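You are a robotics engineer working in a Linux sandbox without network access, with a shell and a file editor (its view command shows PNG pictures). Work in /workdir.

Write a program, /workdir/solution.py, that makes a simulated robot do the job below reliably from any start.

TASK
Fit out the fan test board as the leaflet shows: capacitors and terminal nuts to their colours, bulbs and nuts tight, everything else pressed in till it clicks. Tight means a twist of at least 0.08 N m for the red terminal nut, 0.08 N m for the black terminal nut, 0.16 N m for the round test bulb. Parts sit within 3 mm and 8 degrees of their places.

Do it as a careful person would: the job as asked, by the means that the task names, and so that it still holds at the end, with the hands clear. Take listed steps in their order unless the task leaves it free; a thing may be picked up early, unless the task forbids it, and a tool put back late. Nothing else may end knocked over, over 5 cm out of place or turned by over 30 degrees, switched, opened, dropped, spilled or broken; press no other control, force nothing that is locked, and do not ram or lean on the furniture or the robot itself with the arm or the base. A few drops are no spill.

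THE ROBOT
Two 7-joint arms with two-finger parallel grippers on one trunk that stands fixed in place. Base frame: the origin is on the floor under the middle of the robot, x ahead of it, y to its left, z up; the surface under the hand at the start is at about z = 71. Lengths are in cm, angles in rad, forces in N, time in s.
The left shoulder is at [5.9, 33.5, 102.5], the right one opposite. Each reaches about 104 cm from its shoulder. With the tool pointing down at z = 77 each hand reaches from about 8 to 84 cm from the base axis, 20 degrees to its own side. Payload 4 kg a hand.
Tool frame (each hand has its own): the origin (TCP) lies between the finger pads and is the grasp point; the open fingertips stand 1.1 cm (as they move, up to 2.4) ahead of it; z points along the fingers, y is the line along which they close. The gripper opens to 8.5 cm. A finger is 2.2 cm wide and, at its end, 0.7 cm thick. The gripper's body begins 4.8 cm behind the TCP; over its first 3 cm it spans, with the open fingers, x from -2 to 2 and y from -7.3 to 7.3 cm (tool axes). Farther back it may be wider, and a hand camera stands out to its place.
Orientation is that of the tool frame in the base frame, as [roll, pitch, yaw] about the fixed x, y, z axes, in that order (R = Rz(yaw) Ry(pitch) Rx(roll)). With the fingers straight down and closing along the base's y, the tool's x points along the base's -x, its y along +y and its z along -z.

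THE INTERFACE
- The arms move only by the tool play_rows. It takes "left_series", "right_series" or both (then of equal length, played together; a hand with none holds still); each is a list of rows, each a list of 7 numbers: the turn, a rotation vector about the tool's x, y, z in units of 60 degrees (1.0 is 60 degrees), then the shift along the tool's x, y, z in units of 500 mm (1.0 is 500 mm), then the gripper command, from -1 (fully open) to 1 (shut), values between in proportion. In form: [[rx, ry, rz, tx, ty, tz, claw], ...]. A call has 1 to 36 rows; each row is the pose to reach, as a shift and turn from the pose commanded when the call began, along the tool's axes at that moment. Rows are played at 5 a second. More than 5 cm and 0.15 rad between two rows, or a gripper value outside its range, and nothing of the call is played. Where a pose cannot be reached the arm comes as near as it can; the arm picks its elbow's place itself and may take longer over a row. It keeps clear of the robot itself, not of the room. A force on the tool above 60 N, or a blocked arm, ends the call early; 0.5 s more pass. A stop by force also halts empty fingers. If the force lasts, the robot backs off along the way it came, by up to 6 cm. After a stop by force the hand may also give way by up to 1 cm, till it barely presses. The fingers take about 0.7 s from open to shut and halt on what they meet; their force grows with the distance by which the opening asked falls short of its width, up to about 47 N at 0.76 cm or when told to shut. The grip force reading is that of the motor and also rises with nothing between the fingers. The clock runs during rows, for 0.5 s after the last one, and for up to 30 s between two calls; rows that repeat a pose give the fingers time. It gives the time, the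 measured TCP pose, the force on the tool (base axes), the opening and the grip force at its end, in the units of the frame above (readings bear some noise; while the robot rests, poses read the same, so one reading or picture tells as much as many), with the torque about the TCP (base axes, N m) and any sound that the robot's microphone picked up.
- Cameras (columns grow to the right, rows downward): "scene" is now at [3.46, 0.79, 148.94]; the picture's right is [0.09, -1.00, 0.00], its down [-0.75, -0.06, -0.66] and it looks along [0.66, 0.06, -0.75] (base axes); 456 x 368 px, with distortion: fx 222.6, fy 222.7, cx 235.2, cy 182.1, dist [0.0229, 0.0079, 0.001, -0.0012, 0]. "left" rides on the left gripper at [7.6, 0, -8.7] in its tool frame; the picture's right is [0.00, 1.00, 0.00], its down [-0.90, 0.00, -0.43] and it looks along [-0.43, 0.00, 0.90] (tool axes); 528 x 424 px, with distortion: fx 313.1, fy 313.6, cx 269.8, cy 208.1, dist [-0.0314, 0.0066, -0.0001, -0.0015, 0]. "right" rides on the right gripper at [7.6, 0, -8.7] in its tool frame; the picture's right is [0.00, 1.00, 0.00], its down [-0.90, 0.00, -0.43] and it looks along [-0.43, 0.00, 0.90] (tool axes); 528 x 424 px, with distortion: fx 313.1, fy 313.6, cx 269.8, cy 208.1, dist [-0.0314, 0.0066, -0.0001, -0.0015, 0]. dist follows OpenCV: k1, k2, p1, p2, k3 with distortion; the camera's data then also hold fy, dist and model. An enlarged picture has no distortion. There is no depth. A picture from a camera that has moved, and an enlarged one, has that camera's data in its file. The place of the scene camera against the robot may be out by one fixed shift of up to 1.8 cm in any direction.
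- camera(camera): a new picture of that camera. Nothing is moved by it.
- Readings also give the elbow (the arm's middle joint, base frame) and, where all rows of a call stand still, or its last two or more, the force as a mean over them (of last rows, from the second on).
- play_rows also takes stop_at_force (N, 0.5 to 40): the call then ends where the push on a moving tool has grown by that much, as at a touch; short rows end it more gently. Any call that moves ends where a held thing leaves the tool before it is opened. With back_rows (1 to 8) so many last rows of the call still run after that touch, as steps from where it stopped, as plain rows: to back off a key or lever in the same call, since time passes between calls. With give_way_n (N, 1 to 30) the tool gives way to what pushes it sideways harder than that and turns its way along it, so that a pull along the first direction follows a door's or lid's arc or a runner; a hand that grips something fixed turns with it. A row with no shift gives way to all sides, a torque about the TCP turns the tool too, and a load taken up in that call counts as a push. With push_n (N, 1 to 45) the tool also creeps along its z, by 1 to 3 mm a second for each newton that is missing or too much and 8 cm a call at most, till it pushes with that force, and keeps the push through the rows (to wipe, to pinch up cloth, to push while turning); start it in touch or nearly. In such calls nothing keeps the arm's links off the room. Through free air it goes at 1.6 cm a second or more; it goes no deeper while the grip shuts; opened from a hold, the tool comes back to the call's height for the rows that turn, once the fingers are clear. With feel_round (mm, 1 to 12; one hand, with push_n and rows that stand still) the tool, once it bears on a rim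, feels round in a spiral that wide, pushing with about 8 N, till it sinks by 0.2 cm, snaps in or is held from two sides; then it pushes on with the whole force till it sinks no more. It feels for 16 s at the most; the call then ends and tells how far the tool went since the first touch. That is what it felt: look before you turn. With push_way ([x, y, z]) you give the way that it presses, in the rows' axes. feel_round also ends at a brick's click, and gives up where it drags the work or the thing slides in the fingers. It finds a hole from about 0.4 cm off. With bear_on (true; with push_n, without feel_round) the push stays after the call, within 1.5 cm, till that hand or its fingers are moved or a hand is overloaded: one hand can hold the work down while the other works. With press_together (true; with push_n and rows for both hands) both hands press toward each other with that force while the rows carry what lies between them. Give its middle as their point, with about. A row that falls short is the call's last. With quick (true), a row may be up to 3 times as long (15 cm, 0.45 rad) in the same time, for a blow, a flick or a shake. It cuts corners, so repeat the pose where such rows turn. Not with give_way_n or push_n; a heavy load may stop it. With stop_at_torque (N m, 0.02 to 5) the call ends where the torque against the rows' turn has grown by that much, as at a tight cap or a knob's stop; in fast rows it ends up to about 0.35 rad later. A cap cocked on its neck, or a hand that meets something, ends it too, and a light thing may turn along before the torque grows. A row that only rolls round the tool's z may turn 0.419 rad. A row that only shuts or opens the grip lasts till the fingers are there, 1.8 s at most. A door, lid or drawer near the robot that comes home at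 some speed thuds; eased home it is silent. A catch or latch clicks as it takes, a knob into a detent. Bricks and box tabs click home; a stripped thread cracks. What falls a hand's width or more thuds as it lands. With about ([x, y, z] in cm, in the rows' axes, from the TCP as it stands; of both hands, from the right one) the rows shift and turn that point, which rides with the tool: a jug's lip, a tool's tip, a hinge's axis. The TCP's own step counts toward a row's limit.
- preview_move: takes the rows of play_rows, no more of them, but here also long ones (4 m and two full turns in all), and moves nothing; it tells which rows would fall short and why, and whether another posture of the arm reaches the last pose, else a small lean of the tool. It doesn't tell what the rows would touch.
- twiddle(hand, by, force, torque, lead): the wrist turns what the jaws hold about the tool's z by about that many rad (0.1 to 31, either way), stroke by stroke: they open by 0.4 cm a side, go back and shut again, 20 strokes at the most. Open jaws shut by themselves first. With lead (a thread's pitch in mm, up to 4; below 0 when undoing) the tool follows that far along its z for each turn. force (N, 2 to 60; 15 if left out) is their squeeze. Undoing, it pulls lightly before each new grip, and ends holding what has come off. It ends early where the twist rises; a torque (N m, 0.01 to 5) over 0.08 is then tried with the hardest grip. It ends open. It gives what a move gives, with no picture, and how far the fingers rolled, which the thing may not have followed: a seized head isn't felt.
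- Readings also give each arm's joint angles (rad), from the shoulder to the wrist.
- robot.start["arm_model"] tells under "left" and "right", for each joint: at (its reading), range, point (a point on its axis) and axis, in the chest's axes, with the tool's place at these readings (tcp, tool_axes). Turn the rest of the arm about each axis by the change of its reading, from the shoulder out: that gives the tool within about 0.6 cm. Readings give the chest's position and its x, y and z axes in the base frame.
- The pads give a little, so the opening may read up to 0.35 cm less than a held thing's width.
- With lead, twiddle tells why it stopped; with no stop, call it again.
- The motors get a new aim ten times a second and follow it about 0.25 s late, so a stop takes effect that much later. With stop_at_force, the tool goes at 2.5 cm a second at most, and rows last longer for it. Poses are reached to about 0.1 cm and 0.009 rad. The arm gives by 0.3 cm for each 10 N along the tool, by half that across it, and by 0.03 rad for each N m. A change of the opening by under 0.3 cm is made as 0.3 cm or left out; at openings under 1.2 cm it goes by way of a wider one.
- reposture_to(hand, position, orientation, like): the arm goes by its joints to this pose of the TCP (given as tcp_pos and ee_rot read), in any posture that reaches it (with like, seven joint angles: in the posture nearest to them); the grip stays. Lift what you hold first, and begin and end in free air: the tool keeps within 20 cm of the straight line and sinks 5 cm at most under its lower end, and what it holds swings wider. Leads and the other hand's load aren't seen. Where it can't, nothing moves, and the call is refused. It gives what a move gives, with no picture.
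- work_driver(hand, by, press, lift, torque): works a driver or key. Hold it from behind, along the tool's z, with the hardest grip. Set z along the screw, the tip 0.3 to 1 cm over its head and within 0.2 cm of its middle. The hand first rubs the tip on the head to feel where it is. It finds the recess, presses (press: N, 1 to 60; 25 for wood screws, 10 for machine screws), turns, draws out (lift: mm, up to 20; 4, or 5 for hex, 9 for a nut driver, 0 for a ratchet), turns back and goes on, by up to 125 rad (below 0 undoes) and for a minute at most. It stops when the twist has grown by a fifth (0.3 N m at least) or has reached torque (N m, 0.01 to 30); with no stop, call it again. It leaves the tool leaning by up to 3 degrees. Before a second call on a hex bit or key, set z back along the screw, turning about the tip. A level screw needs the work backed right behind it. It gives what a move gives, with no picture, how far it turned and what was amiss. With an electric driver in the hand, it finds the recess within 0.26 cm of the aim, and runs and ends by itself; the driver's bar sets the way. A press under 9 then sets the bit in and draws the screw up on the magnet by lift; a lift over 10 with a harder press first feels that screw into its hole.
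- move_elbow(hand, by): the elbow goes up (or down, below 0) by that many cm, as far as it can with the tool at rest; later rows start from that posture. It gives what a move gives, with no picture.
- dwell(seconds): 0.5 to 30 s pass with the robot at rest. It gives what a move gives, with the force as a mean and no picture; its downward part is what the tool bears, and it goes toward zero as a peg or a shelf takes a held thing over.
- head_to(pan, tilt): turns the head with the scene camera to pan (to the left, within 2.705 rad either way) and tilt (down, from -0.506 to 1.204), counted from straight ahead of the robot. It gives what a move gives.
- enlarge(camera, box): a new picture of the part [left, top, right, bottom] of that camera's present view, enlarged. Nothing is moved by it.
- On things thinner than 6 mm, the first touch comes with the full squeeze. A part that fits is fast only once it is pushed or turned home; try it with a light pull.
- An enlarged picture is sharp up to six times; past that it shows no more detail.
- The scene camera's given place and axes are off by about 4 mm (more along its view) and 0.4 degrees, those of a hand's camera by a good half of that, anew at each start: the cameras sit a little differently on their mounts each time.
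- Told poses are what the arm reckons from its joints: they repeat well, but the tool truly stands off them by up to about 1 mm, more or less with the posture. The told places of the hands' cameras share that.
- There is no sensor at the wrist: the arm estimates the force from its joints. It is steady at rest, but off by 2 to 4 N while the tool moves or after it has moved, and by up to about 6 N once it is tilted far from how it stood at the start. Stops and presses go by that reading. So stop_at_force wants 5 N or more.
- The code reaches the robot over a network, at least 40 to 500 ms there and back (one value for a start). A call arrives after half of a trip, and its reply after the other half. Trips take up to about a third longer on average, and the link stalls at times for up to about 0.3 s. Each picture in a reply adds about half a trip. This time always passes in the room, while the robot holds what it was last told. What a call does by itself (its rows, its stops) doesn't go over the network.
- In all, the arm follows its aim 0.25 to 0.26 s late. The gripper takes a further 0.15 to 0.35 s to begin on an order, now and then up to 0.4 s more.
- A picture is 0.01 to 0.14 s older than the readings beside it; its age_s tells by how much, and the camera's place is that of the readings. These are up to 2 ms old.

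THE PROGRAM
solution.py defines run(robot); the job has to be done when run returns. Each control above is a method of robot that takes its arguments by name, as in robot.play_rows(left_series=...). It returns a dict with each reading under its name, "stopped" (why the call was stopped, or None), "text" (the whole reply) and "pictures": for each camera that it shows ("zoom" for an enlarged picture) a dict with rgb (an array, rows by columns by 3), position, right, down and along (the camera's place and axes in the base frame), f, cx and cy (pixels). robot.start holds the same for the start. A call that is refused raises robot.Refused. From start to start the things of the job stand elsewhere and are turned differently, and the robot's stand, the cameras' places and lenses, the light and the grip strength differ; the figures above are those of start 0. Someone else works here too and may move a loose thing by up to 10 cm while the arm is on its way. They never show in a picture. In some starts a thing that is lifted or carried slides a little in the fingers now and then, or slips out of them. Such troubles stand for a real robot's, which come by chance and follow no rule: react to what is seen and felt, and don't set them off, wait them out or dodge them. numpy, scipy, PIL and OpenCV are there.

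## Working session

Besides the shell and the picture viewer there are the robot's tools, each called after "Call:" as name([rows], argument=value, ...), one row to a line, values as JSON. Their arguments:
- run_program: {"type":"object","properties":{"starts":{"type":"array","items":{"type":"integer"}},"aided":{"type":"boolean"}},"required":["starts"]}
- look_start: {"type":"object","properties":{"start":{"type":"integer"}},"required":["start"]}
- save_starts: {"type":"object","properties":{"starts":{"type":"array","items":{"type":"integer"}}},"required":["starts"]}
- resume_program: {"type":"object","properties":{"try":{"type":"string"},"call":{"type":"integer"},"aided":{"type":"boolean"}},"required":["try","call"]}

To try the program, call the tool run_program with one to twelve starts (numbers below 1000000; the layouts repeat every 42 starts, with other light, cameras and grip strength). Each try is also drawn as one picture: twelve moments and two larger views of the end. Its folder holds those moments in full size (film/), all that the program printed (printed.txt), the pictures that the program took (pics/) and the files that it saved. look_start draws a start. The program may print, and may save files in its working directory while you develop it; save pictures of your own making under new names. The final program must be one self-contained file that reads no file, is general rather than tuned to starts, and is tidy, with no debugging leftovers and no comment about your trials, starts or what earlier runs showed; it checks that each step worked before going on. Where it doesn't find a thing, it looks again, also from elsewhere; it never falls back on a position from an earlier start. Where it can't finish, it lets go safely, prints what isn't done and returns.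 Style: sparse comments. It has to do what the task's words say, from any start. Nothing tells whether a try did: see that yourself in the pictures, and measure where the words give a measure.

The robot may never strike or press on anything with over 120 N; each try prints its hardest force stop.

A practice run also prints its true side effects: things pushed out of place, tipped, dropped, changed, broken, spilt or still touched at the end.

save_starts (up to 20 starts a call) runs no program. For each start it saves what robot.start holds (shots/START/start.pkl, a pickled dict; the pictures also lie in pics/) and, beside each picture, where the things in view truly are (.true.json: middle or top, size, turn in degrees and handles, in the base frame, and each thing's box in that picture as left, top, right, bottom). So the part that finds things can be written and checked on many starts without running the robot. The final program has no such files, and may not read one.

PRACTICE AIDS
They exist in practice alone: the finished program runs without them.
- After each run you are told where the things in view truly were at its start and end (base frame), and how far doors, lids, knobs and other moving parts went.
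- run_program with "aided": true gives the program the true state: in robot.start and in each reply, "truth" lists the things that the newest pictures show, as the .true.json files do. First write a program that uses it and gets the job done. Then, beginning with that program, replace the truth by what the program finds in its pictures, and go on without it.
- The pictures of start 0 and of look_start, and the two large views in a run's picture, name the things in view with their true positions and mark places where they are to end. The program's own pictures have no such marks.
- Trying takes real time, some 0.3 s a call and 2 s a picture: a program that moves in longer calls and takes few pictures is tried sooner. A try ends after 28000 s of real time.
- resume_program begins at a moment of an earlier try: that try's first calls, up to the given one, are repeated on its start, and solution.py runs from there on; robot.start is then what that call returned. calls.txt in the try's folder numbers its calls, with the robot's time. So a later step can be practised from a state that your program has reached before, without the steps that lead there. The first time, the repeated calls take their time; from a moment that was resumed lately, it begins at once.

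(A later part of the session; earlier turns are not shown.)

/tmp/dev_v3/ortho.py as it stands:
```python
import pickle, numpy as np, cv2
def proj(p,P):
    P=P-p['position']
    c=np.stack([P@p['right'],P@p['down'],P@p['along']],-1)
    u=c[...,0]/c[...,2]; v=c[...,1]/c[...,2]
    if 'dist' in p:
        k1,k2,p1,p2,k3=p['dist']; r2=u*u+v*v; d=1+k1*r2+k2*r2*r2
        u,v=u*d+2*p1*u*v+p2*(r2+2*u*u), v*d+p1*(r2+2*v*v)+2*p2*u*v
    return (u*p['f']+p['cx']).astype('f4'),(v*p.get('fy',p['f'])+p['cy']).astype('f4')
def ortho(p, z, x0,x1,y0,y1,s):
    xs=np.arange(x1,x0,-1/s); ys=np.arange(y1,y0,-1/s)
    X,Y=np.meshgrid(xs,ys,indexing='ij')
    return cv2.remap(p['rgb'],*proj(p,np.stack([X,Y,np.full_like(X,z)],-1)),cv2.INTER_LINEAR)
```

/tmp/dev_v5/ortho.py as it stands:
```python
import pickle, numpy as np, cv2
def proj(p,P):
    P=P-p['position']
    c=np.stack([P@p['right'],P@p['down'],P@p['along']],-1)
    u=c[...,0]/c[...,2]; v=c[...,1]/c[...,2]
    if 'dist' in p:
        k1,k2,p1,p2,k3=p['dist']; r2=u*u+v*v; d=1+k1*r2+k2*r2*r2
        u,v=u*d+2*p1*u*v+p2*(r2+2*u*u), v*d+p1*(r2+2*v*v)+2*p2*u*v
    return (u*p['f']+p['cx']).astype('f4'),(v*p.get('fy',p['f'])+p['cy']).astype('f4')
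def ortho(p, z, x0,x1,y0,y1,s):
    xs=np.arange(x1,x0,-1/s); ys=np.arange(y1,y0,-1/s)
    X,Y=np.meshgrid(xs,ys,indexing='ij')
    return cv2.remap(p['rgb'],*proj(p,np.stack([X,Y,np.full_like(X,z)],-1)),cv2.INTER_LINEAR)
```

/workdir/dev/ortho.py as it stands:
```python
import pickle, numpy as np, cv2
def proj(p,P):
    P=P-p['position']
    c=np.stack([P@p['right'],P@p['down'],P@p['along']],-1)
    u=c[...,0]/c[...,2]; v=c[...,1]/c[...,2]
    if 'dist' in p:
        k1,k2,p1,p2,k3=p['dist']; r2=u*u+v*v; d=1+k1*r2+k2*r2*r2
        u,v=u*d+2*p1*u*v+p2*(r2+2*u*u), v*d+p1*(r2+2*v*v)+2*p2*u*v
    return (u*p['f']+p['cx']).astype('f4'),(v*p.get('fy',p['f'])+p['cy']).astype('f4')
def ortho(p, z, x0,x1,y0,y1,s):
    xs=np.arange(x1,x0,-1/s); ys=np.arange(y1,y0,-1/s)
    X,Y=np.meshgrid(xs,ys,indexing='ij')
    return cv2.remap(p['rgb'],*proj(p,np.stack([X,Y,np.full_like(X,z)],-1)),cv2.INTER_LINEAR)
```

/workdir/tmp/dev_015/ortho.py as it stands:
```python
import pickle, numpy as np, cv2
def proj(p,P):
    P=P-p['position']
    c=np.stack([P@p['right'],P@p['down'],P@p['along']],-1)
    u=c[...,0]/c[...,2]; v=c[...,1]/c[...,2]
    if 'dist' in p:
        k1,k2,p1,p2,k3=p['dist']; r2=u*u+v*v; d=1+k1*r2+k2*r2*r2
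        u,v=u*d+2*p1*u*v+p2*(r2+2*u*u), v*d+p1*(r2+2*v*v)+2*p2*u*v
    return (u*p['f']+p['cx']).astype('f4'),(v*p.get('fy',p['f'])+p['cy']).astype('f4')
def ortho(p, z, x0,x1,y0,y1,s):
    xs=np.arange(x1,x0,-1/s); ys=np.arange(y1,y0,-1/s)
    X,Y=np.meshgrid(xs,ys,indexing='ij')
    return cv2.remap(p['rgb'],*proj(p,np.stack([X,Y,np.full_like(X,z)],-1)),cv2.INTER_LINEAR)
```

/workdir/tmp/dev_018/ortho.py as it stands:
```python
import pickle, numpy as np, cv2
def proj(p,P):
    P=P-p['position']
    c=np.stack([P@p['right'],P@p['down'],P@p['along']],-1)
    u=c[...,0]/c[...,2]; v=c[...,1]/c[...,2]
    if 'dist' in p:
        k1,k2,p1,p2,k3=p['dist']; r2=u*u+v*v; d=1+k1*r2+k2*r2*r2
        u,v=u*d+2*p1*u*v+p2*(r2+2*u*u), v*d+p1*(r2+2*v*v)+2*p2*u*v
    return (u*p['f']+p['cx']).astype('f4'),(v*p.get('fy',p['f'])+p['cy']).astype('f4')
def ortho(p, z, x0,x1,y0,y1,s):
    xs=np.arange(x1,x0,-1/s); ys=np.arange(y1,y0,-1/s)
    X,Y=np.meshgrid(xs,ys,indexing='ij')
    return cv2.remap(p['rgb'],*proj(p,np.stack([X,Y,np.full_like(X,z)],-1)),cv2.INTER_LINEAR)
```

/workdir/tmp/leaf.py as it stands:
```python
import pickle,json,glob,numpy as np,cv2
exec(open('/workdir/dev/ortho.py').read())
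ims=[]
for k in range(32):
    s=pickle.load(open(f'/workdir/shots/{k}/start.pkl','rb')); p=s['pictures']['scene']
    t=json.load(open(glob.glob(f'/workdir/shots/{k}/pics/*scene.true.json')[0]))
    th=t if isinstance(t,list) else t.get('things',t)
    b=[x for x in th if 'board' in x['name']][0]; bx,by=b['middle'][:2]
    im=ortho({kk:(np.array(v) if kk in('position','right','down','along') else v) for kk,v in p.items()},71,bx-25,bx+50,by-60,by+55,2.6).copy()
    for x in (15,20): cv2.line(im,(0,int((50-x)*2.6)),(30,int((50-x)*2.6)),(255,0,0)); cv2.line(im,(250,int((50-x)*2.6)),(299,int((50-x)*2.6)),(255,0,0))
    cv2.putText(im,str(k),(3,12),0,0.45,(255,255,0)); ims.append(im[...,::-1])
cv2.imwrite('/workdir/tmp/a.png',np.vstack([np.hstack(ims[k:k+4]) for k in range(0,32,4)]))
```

View /workdir/tmp/a.png

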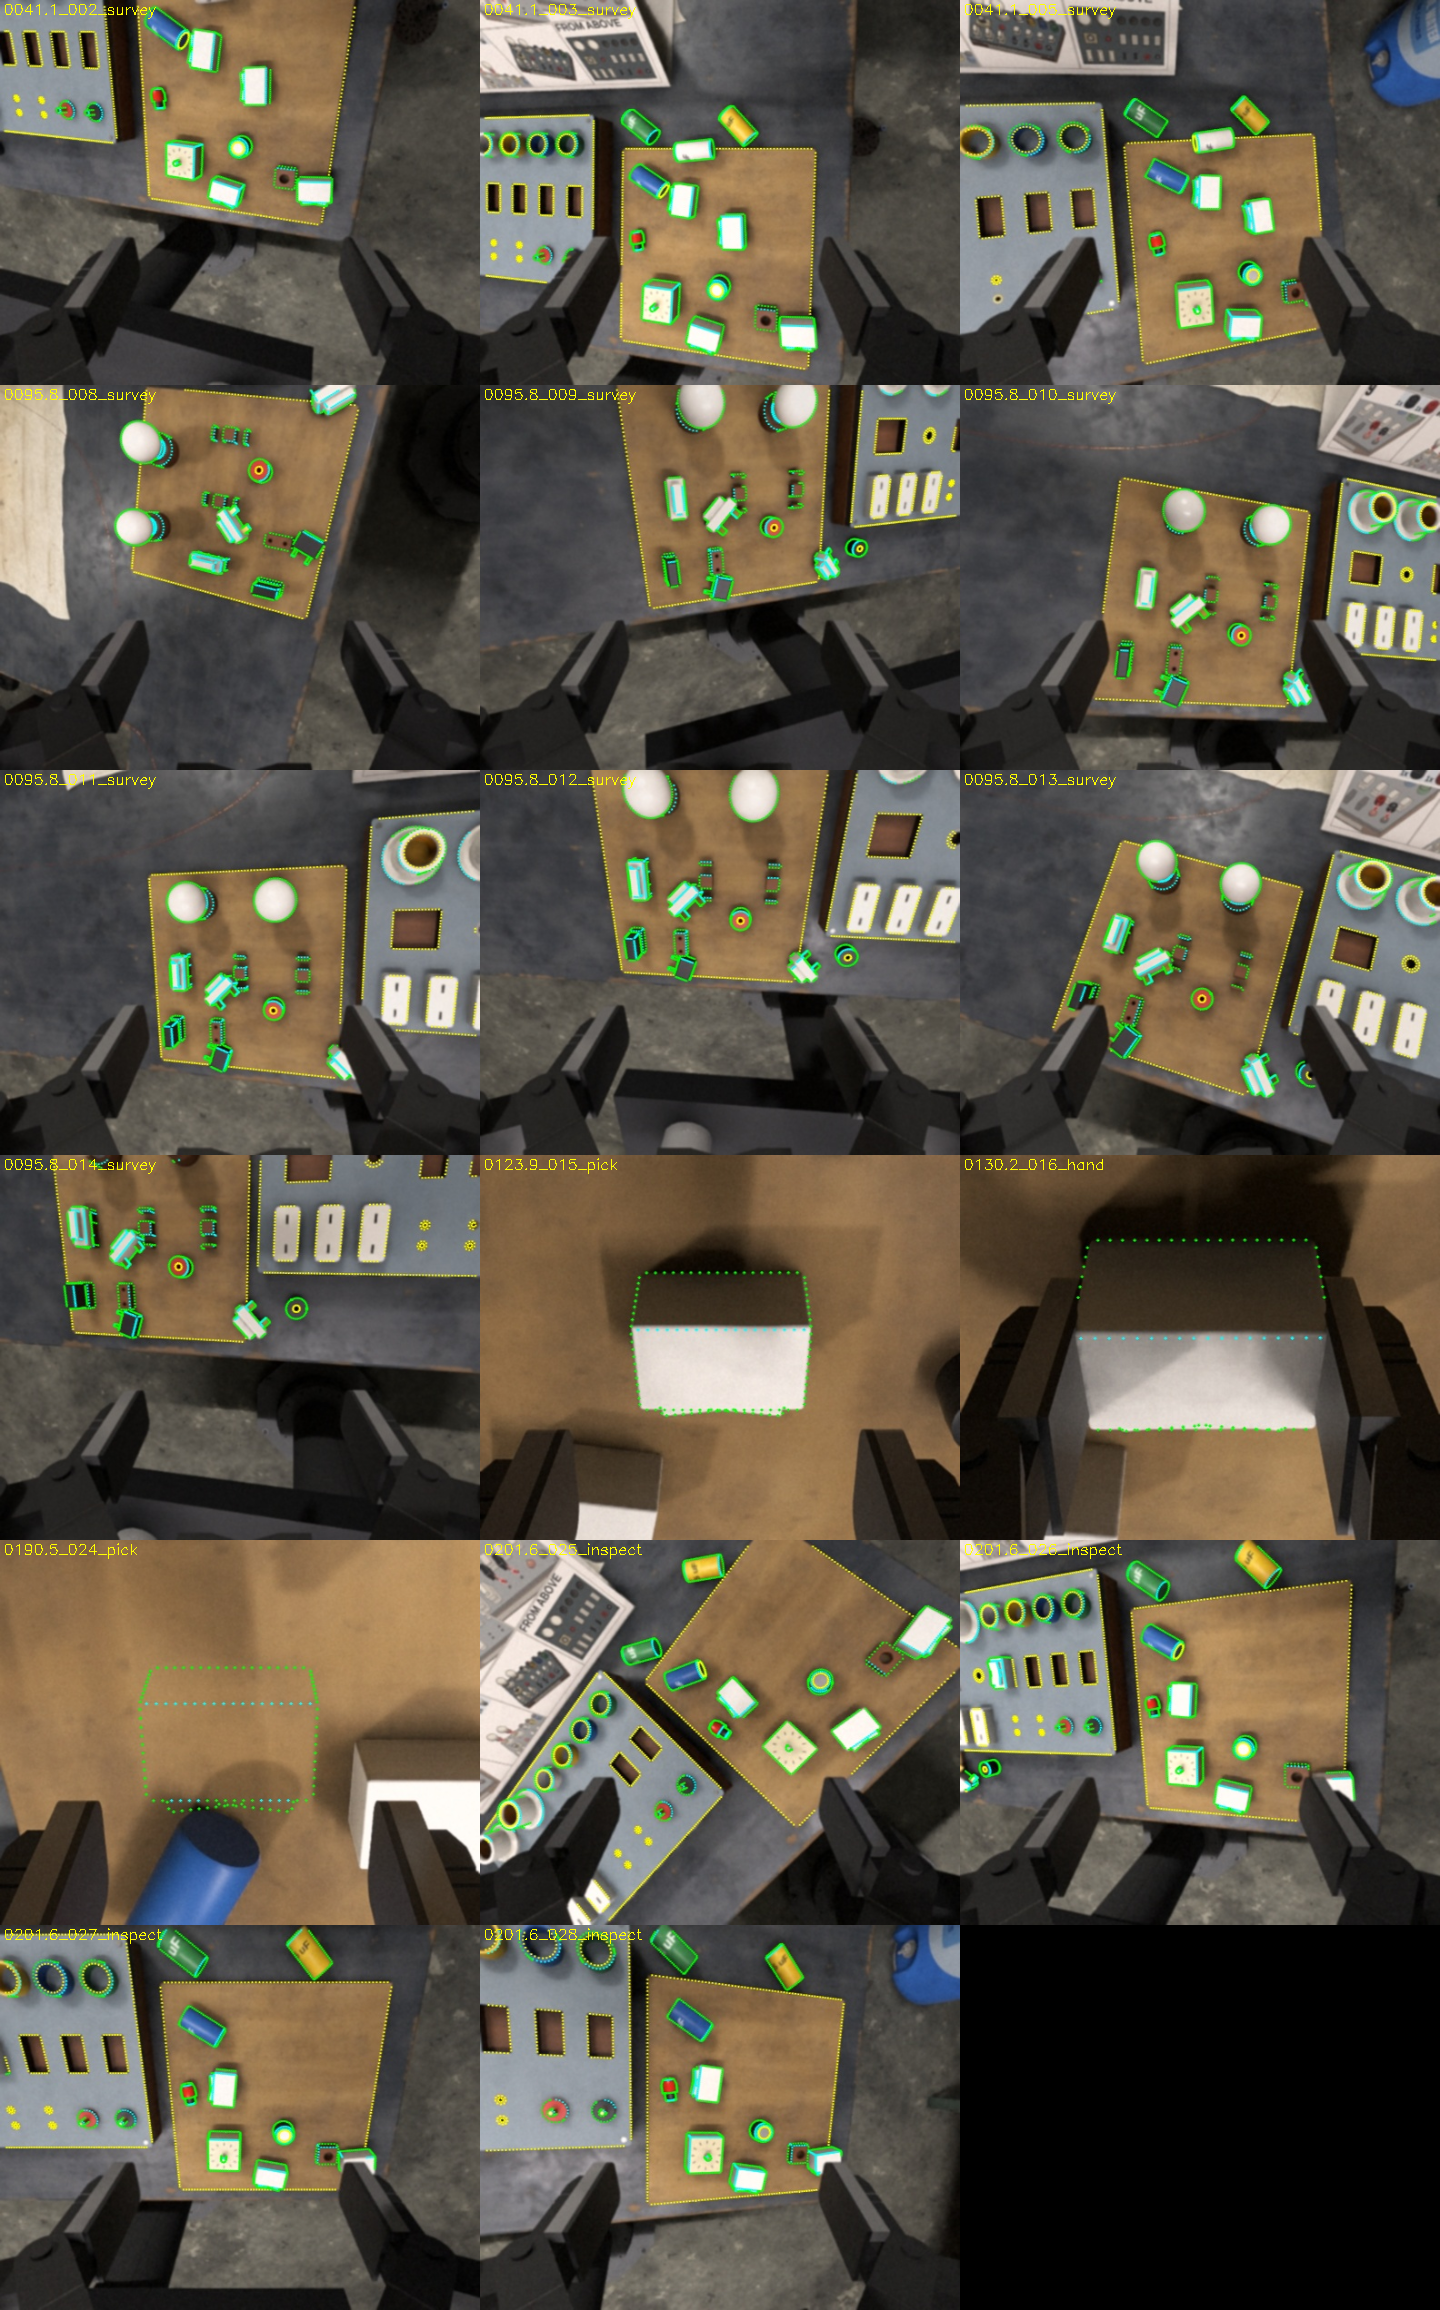

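```bash
cd /workdir && head -c 500 shots/0/pics/*scene.true.json; echo; sed -i "s/b\['middle'\]\[:2\]/next(v for kk,v in b.items() if 'middle' in kk or 'centre' in kk or 'pos' in kk)[:2]/" tmp/leaf.py && python3 tmp/leaf.py && echo ok
```

```text
{"time_s": 0.0, "things": [{"name": "fan test board", "centre": [60.5, -1.0, 74.7], "size": [32.0, 22.0, 7.5], "yaw": -90.0, "tilt": 0, "foot_top_z": [71.0, 78.5], "box": [206, 173, 292, 227]}, {"name": "white rocker module", "centre": [56.9, -20.5, 72.9], "size": [2.2, 4.0, 3.1], "yaw": 101.0, "tilt": 90, "foot_top_z": [71.8, 74.0], "box": [292, 204, 303, 216]}, {"name": "white rocker module", "centre": [56.2, -28.4, 73.3], "size": [2.2, 4.0, 3.1], "yaw": -90.0, "tilt": 0, "foot_top_z": [71.8, 
ok
```

View /workdir/tmp/a.png

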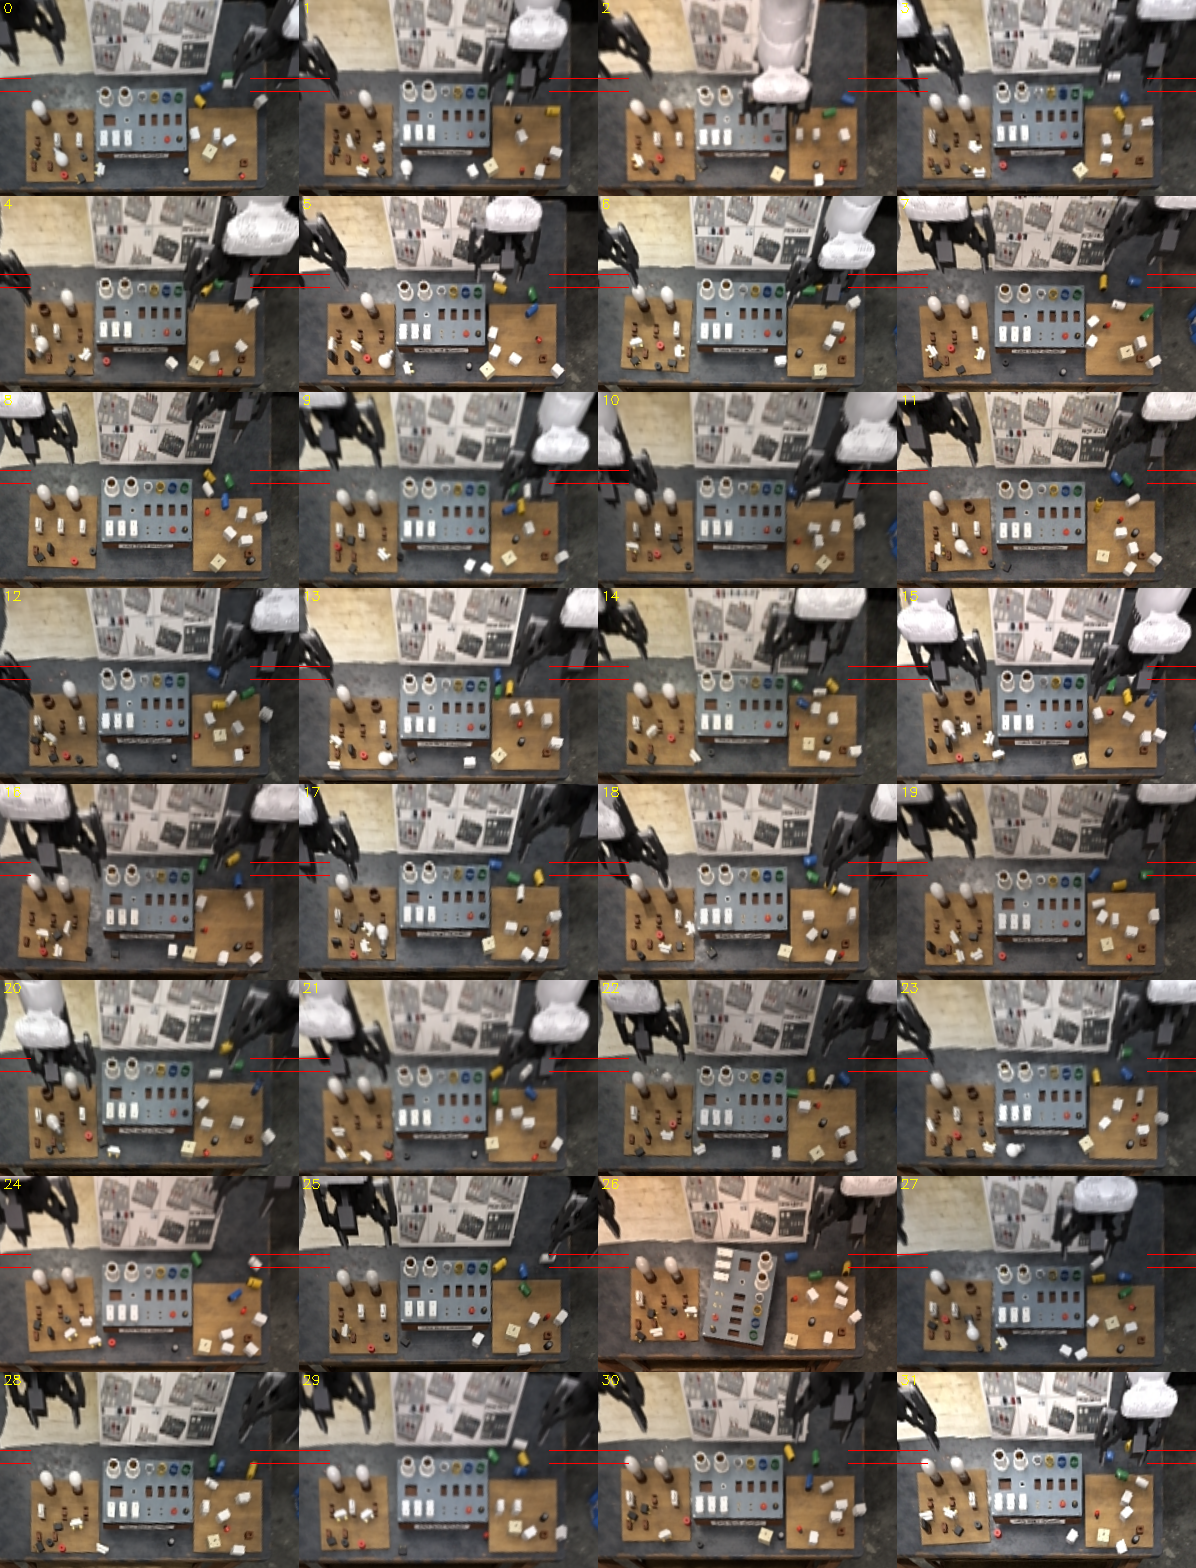

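```bash
cd /workdir && sed -n 88,279p dev/a_geom.py; grep -n "def mat_shape" -A22 dev/b_models.py; sed -n 1,30p dev/b_models.py
```

```text
def gap(A, B):
    return float(np.linalg.norm(A[:3, 3] - B[:3, 3])), float(np.linalg.norm(rotvec(A[:3, :3].T @ B[:3, :3])))


def between(A, B, t):
    return pose(A[:3, :3] @ turn(rotvec(A[:3, :3].T @ B[:3, :3]) * t), A[:3, 3] + (B[:3, 3] - A[:3, 3]) * t)


def spaced(length, step, least=1):
    n = max(least, int(round(length / step + 0.013)))
    return (np.arange(n) + 0.5) / n


# ---------------------------------------------------------------- shapes

class Shape:
    """A rigid thing made of convex pieces, with the edges and the coloured skin that a camera sees of it."""

    def __init__(self, step=0.22):
        self.step = step
        self.hulls, self.corners, self.edge_rows, self.limb_rows, self.skin_rows = [], [], [], [], []
        self.globe = None

    def _hull(self, V):
        planes = ConvexHull(V).equations
        self.hulls.append(planes[np.unique(planes.round(4), axis=0, return_index=True)[1]])
        self.corners.append(np.asarray(V))

    def _edges(self, P, T, n1, n2, colour, radius=0.0, flat=False):
        rows = np.zeros((len(P), 15))
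        for k, v in enumerate((P, T, n1, n2)):
            rows[:, 3 * k:3 * k + 3] = v
        rows[:, 12:] = radius, flat, COLOURS.index(colour)
        self.edge_rows.append(rows)

    def _skin(self, P, n, colour, weight=1):
        rows = np.zeros((len(P), 8))
        rows[:, :3], rows[:, 3:6], rows[:, 6:] = P, n, (COLOURS.index(colour), weight)
        self.skin_rows.append(rows)

    def line(self, a, b, n1, n2, colour, radius=0.0, flat=False):
        a, b = np.asarray(a, float), np.asarray(b, float)
        t = spaced(np.linalg.norm(b - a), self.step)[:, None]
        self._edges(a + (b - a) * t, unit(b - a), n1, n2, colour, radius, flat)

    def block(self, size, centre, colour, radius=0.0, R=np.eye(3), edges=True):
        half, centre = np.array(size) / 2, np.asarray(centre, float)
        signs = np.array(list(itertools.product((-1, 1), repeat=3)))
        bevels = np.eye(3) if radius else [0]
        self._hull(centre + np.concatenate([signs * (half - radius + radius * b) for b in bevels]) @ R.T)
        if not edges:
            return self
        core = R * (half - radius)
        for i, j, k in ((0, 1, 2), (1, 2, 0), (2, 0, 1)):
            for a, b in itertools.product((-1, 1), repeat=2):
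                mid = centre + a * core[:, j] + b * core[:, k]
                self.line(mid - core[:, i], mid + core[:, i], a * R[:, j], b * R[:, k], colour, radius)
            u, v = (2 * spaced(size[m], 2.2 * self.step) - 1 for m in (j, k))
            patch = np.array([s * core[:, j] + t * core[:, k] for s in u for t in v])
            for a in (-1, 1):
                self._skin(centre + a * half[i] * R[:, i] + patch, a * R[:, i], colour)
        return self

    def _round(self, r, step):
        phi = 2 * np.pi * spaced(2 * np.pi * r, step, 8)
        return np.stack([np.cos(phi), np.sin(phi), 0 * phi], 1)

    def lathe(self, profile, colour, at=(0, 0), hull=True, bare=()):
        """A solid of revolution; the profile lists (radius, height) from the bottom up."""
        at = np.array([*at, 0.0])
        pts = np.array([(0, profile[0][1]), *profile, (0, profile[-1][1])], float)
        d = np.diff(pts, axis=0)
        normals = unit(np.stack([d[:, 1], -d[:, 0]], 1))
        if hull:
            self._hull(np.concatenate([at + self._round(1, 0.39) * r + z * EZ for r, z in profile]))
        for k, (nr, nz) in enumerate(normals):
            length = np.linalg.norm(d[k])
            if k and pts[k, 0] > 0.1 and normals[k - 1] @ normals[k] < 0.9:
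                e = self._round(pts[k, 0], self.step)
                self._edges(at + e * pts[k, 0] + pts[k, 1] * EZ, np.cross(EZ, e),
                            e * normals[k - 1, 0] + EZ * normals[k - 1, 1], e * nr + EZ * nz, colour)
            if length < 0.05:
                continue
            if nr > 0.05:
                for r, z in pts[k] + d[k] * spaced(length, self.step)[:, None]:
                    self.limb_rows += [[*at[:2], r, z, nr, nz, side, COLOURS.index(colour)] for side in (-1, 1)]
            if k not in bare and length > 0.25:
                for r, z in pts[k] + d[k] * spaced(length, 2.2 * self.step)[:, None]:
                    e = self._round(r, 2.2 * self.step)
                    self._skin(at + e * r + z * EZ, e * nr + EZ * nz, colour)
        return self

    def ball(self, r, z, colour):
        k = np.arange(160) + 0.5
        up, phi = 1 - k / 80, k * np.pi * (3 - 5 ** 0.5)
        n = np.stack([np.sqrt(1 - up ** 2) * np.cos(phi), np.sqrt(1 - up ** 2) * np.sin(phi), up], 1)
        self._hull(n * r + z * EZ)
        self._skin(n * r + z * EZ, n, colour)
        self.globe = (r, z * EZ, COLOURS.index(colour))
        return self

    def disc(self, r, z, colour, at=(0, 0), up=1, weight=0, rim=True):
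        """A round patch or the mouth of a hole on a level face; weight is how much its colour counts."""
        e, at = self._round(r, self.step), np.array([*at, z])
        if rim:
            self._edges(at + e * r, np.cross(up * EZ, e), up * EZ, up * EZ, colour, flat=True)
        if weight:
            self._skin(at + self._round(r / 2, self.step) * r / 2, up * EZ, colour, weight)
        return self

    def window(self, size, centre, colour, corner=0.0, grain=0.0):
        """A rectangular patch or the mouth of a slot on a level face; grain spaces its skin."""
        half = np.array([*size, 0.0]) / 2
        for out in (EX, EY, -EX, -EY):
            mid, along = centre + half * out, (half - corner) * np.cross(EZ, out)
            self.line(mid - along, mid + along, EZ, EZ, colour, flat=True)
        if grain:
            patch = itertools.product(2 * spaced(size[0], grain) - 1, 2 * spaced(size[1], grain) - 1, [0])
            self._skin(centre + half * np.array(list(patch)), EZ, colour)
        return self

    def finish(self):
        def outside(P):
            return ~np.any([(P @ h[:, :3].T + h[:, 3]).max(1) < -0.01 for h in self.hulls], 0)

        def stack(rows, n):
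            return np.vstack([np.zeros((0, n))] + [np.atleast_2d(r) for r in rows])

        e, s = stack(self.edge_rows, 15), stack(self.skin_rows, 8)
        self.edges = e[outside(e[:, :3] + unit(e[:, 6:9] + e[:, 9:12]) * (e[:, 12:13] + 0.05))]
        self.skin = s[outside(s[:, :3] + s[:, 3:6] * 0.05)]
        self.limbs = stack(self.limb_rows, 8)
        self.points = np.concatenate(self.corners)
        self.low, self.high = self.points.min(0), self.points.max(0)
        self.middle = (self.low + self.high) / 2
        self.reach = np.linalg.norm(self.points - self.middle, axis=1).max()
        self.centres = np.array([V.mean(0) for V in self.corners])
        self.radii = np.array([np.linalg.norm(V - V.mean(0), axis=1).max() for V in self.corners])
        return self

    def hides(self, P, eye, margin=0.03):
        """Which points lie behind or inside the shape, seen from eye; a negative margin grows the shape."""
        hidden, ray, to = np.zeros(len(P), bool), eye - P, eye - self.centres
        near = (to ** 2).sum(1) - (unit(ray) @ to.T) ** 2 < (self.radii + abs(margin)) ** 2
        for k in np.nonzero(near.any(0))[0]:
            h, i = self.hulls[k], near[:, k]
            d, v = P[i] @ h[:, :3].T + h[:, 3] + margin, ray[i] @ h[:, :3].T
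            t = -d / np.where(np.abs(v) < 1e-9, 1e-9, v)
            hidden[i] |= np.where(v < 0, t, 0).max(1).clip(0) < np.where(v >= 0, t, 1).min(1).clip(None, 1)
        return hidden

    def distance(self, P):
        return np.min([(P @ h[:, :3].T + h[:, 3]).max(-1) for h in self.hulls], 0)

    def contour(self, eye, every=1):
        """Per eye: edge points, their outward normals across the view, their role and their colour.

        The role is 0 for unseen, 1 for a crease, 2 for a mark and 3 for the outline."""
        eye = eye[..., None, :]
        e, m = self.edges[::every], self.limbs[(np.arange(len(self.limbs)) // 2) % every == 0]
        ray = unit(eye - e[:, :3])
        s1, s2 = (ray * e[:, 6:9]).sum(-1), (ray * e[:, 9:12]).sum(-1)
        rim = (s1 > 0) != (s2 > 0)
        role = np.where(rim, 3, np.where(np.minimum(s1, s2) > 0.12, 1 + e[:, 13], 0))
        out = unit(np.where(rim, np.abs(s2), 1)[..., None] * e[:, 6:9]
                   + np.where(rim, np.abs(s1), 1)[..., None] * e[:, 9:12])
        across = np.cross(e[:, 3:6], ray)
        role = np.where((across ** 2).sum(-1) > 0.08, role, 0)
        across = unit(across) * np.where(((across * out).sum(-1) < 0) & (e[:, 13] == 0), -1, 1)[..., None]
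        d = eye[..., :2] - m[:, :2]
        rho = np.linalg.norm(d, axis=-1) + 1e-9
        c = (m[:, 2] - m[:, 5] / m[:, 4] * (eye[..., 2] - m[:, 3])) / rho
        phi = np.arctan2(d[..., 1], d[..., 0]) + m[:, 6] * np.arccos(c.clip(-1, 1))
        cos, sin = np.cos(phi), np.sin(phi)
        limb = np.stack([m[:, 0] + m[:, 2] * cos, m[:, 1] + m[:, 2] * sin, m[:, 3] + 0 * cos], -1)
        normal = np.stack([m[:, 4] * cos, m[:, 4] * sin, m[:, 5] + 0 * cos], -1)
        found = [(e[:, :3] + out * e[:, 12:13], across, role, e[:, 14]),
                 (limb, normal, np.where(np.abs(c) < 0.995, 3, 0), m[:, 7])]
        if self.globe:
            r, centre, colour = self.globe
            ray, ring = unit(eye - centre), self._round(r, self.step * every)
            side = unit(np.cross(ray, [0.013, 0.007, 1]))
            s = r / np.linalg.norm(eye - centre, axis=-1, keepdims=True)
            normal = (ring[:, :1] * side + ring[:, 1:2] * np.cross(ray, side)) * np.sqrt(1 - s * s) + ray * s
            limb = centre + r * normal
            found.append((limb, normal, np.where(normal[..., 2] > -0.75, 3, 0), np.full(len(ring), colour)))
        P, M, role, colour = zip(*found)
        return (np.concatenate(P, -2), np.concatenate(M, -2),
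                np.concatenate(role, -1).astype(int), np.concatenate(colour).astype(int))

92:def mat_shape(side):
93-    """Origin in the middle of the top; the holders stand on it."""
94-    s = Shape(0.4).block((*MAT_SIZE, MAT_HEIGHT), (0, 0, -MAT_HEIGHT / 2), "any", edges=False)
95-    s.window(MAT_SIZE, (0, 0, 0), "mat", 0.3, 2.5)
96-    if side == "right":
97-        return s.block((2.6, 2.6, 1.05), (*HOLDERS["lens"][0], 0.525), "brown", 0.1).finish()
98-    for (x, y), (dx, length) in itertools.product(HOLDERS["fuse"], ((-2.12, 0.4), (0, 1.6), (2.12, 0.4))):
99-        s.block((length, 1.6, 1.3), (x + dx, y, 0.65), "brown", 0.08)
100-    for at in HOLDERS["link"]:
101-        s.block((3.4, 1.6, 1.3), (*at, 0.65), "brown", 0.1)
102-    for at in HOLDERS["bulb"]:
103-        s.lathe([(1.97, 0), (1.97, 2.0)], "brown", at, bare=(0, 2))
104-    return s.finish()
105-
106-
107-def fingertip(opening):
108-    """How far the fingertips stand ahead of the TCP."""
109-    return 1.08 + 0.95 * (np.sqrt(5.715 ** 2 - (opening / 2 - 0.49) ** 2) - 4.3)
110-
111-
112-def hand_boxes(opening):
113-    """The gripper as boxes (size, centre, axes) in the tool frame, the fingers first."""
114-    def bar(a, b, width, thickness):


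# ---------------------------------------------------------------- the things of the job

ROW = 7.2
BAYS = -0.4 - 4.3 * np.arange(4)
FUSE_BAYS = 4.6 + 4.2 * np.arange(3)
TERMINALS = {"red": -9.2, "black": -13.5}
SOCKETS = (5.5, 12.2)
RING_COLOURS = ("white", "yellow", "blue", "green")
TABLE_HEIGHT, BOARD_HEIGHT, MAT_HEIGHT = 71.0, 4.5, 0.8


def board_shape():
    """Origin in the middle of the plate's top, x away from the robot."""
    s = Shape(0.3).block((22, 32, BOARD_HEIGHT), (0, 0, -BOARD_HEIGHT / 2), "any", edges=False)
    s.window((22, 32), (0, 0, 0), "plate", 0.6, 2.0).window((4.02, 4.42), (0, 11.2, 0), "brown", 0.1, 1.2)
    s.disc(0.6, 0.01, "any", (0, 5)).disc(0.9, 0.01, "any", (0, 5))
    for y, colour in zip(BAYS, RING_COLOURS):
        s.window((4.02, 2.22), (0, y, 0), "brown", 0.1, 1.1)
        s.lathe([(1.5, 0), (1.5, 1.4)], colour, (ROW, y), bare=(0, 2)).disc(1.22, 1.4, "any", (ROW, y))
    for y, x in itertools.product(BAYS[:2], (-0.95, 0.95)):
        s.disc(0.19, 0.01, "any", (x - ROW, y)).disc(0.41, 0.01, "brass", (x - ROW, y))
    for colour, y in TERMINALS.items():
        s.lathe([(1.1, 0), (1.1, 0.5)], colour, (-ROW, y)).lathe([(0.3, 0.5), (0.3, 1.8)], "brass", (-ROW, y))
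    for y in FUSE_BAYS:
        s.block((5.2, 2.4, 1.4), (-ROW, y, 0.7), "any", edges=False)
        s.window((5.2, 2.4), (-ROW, y, 1.4), "white", 0.4, 1.2)
    for y in SOCKETS:
        s.lathe([(2.7, 0), (2.7, 0.4)], "white", (ROW, y))
```

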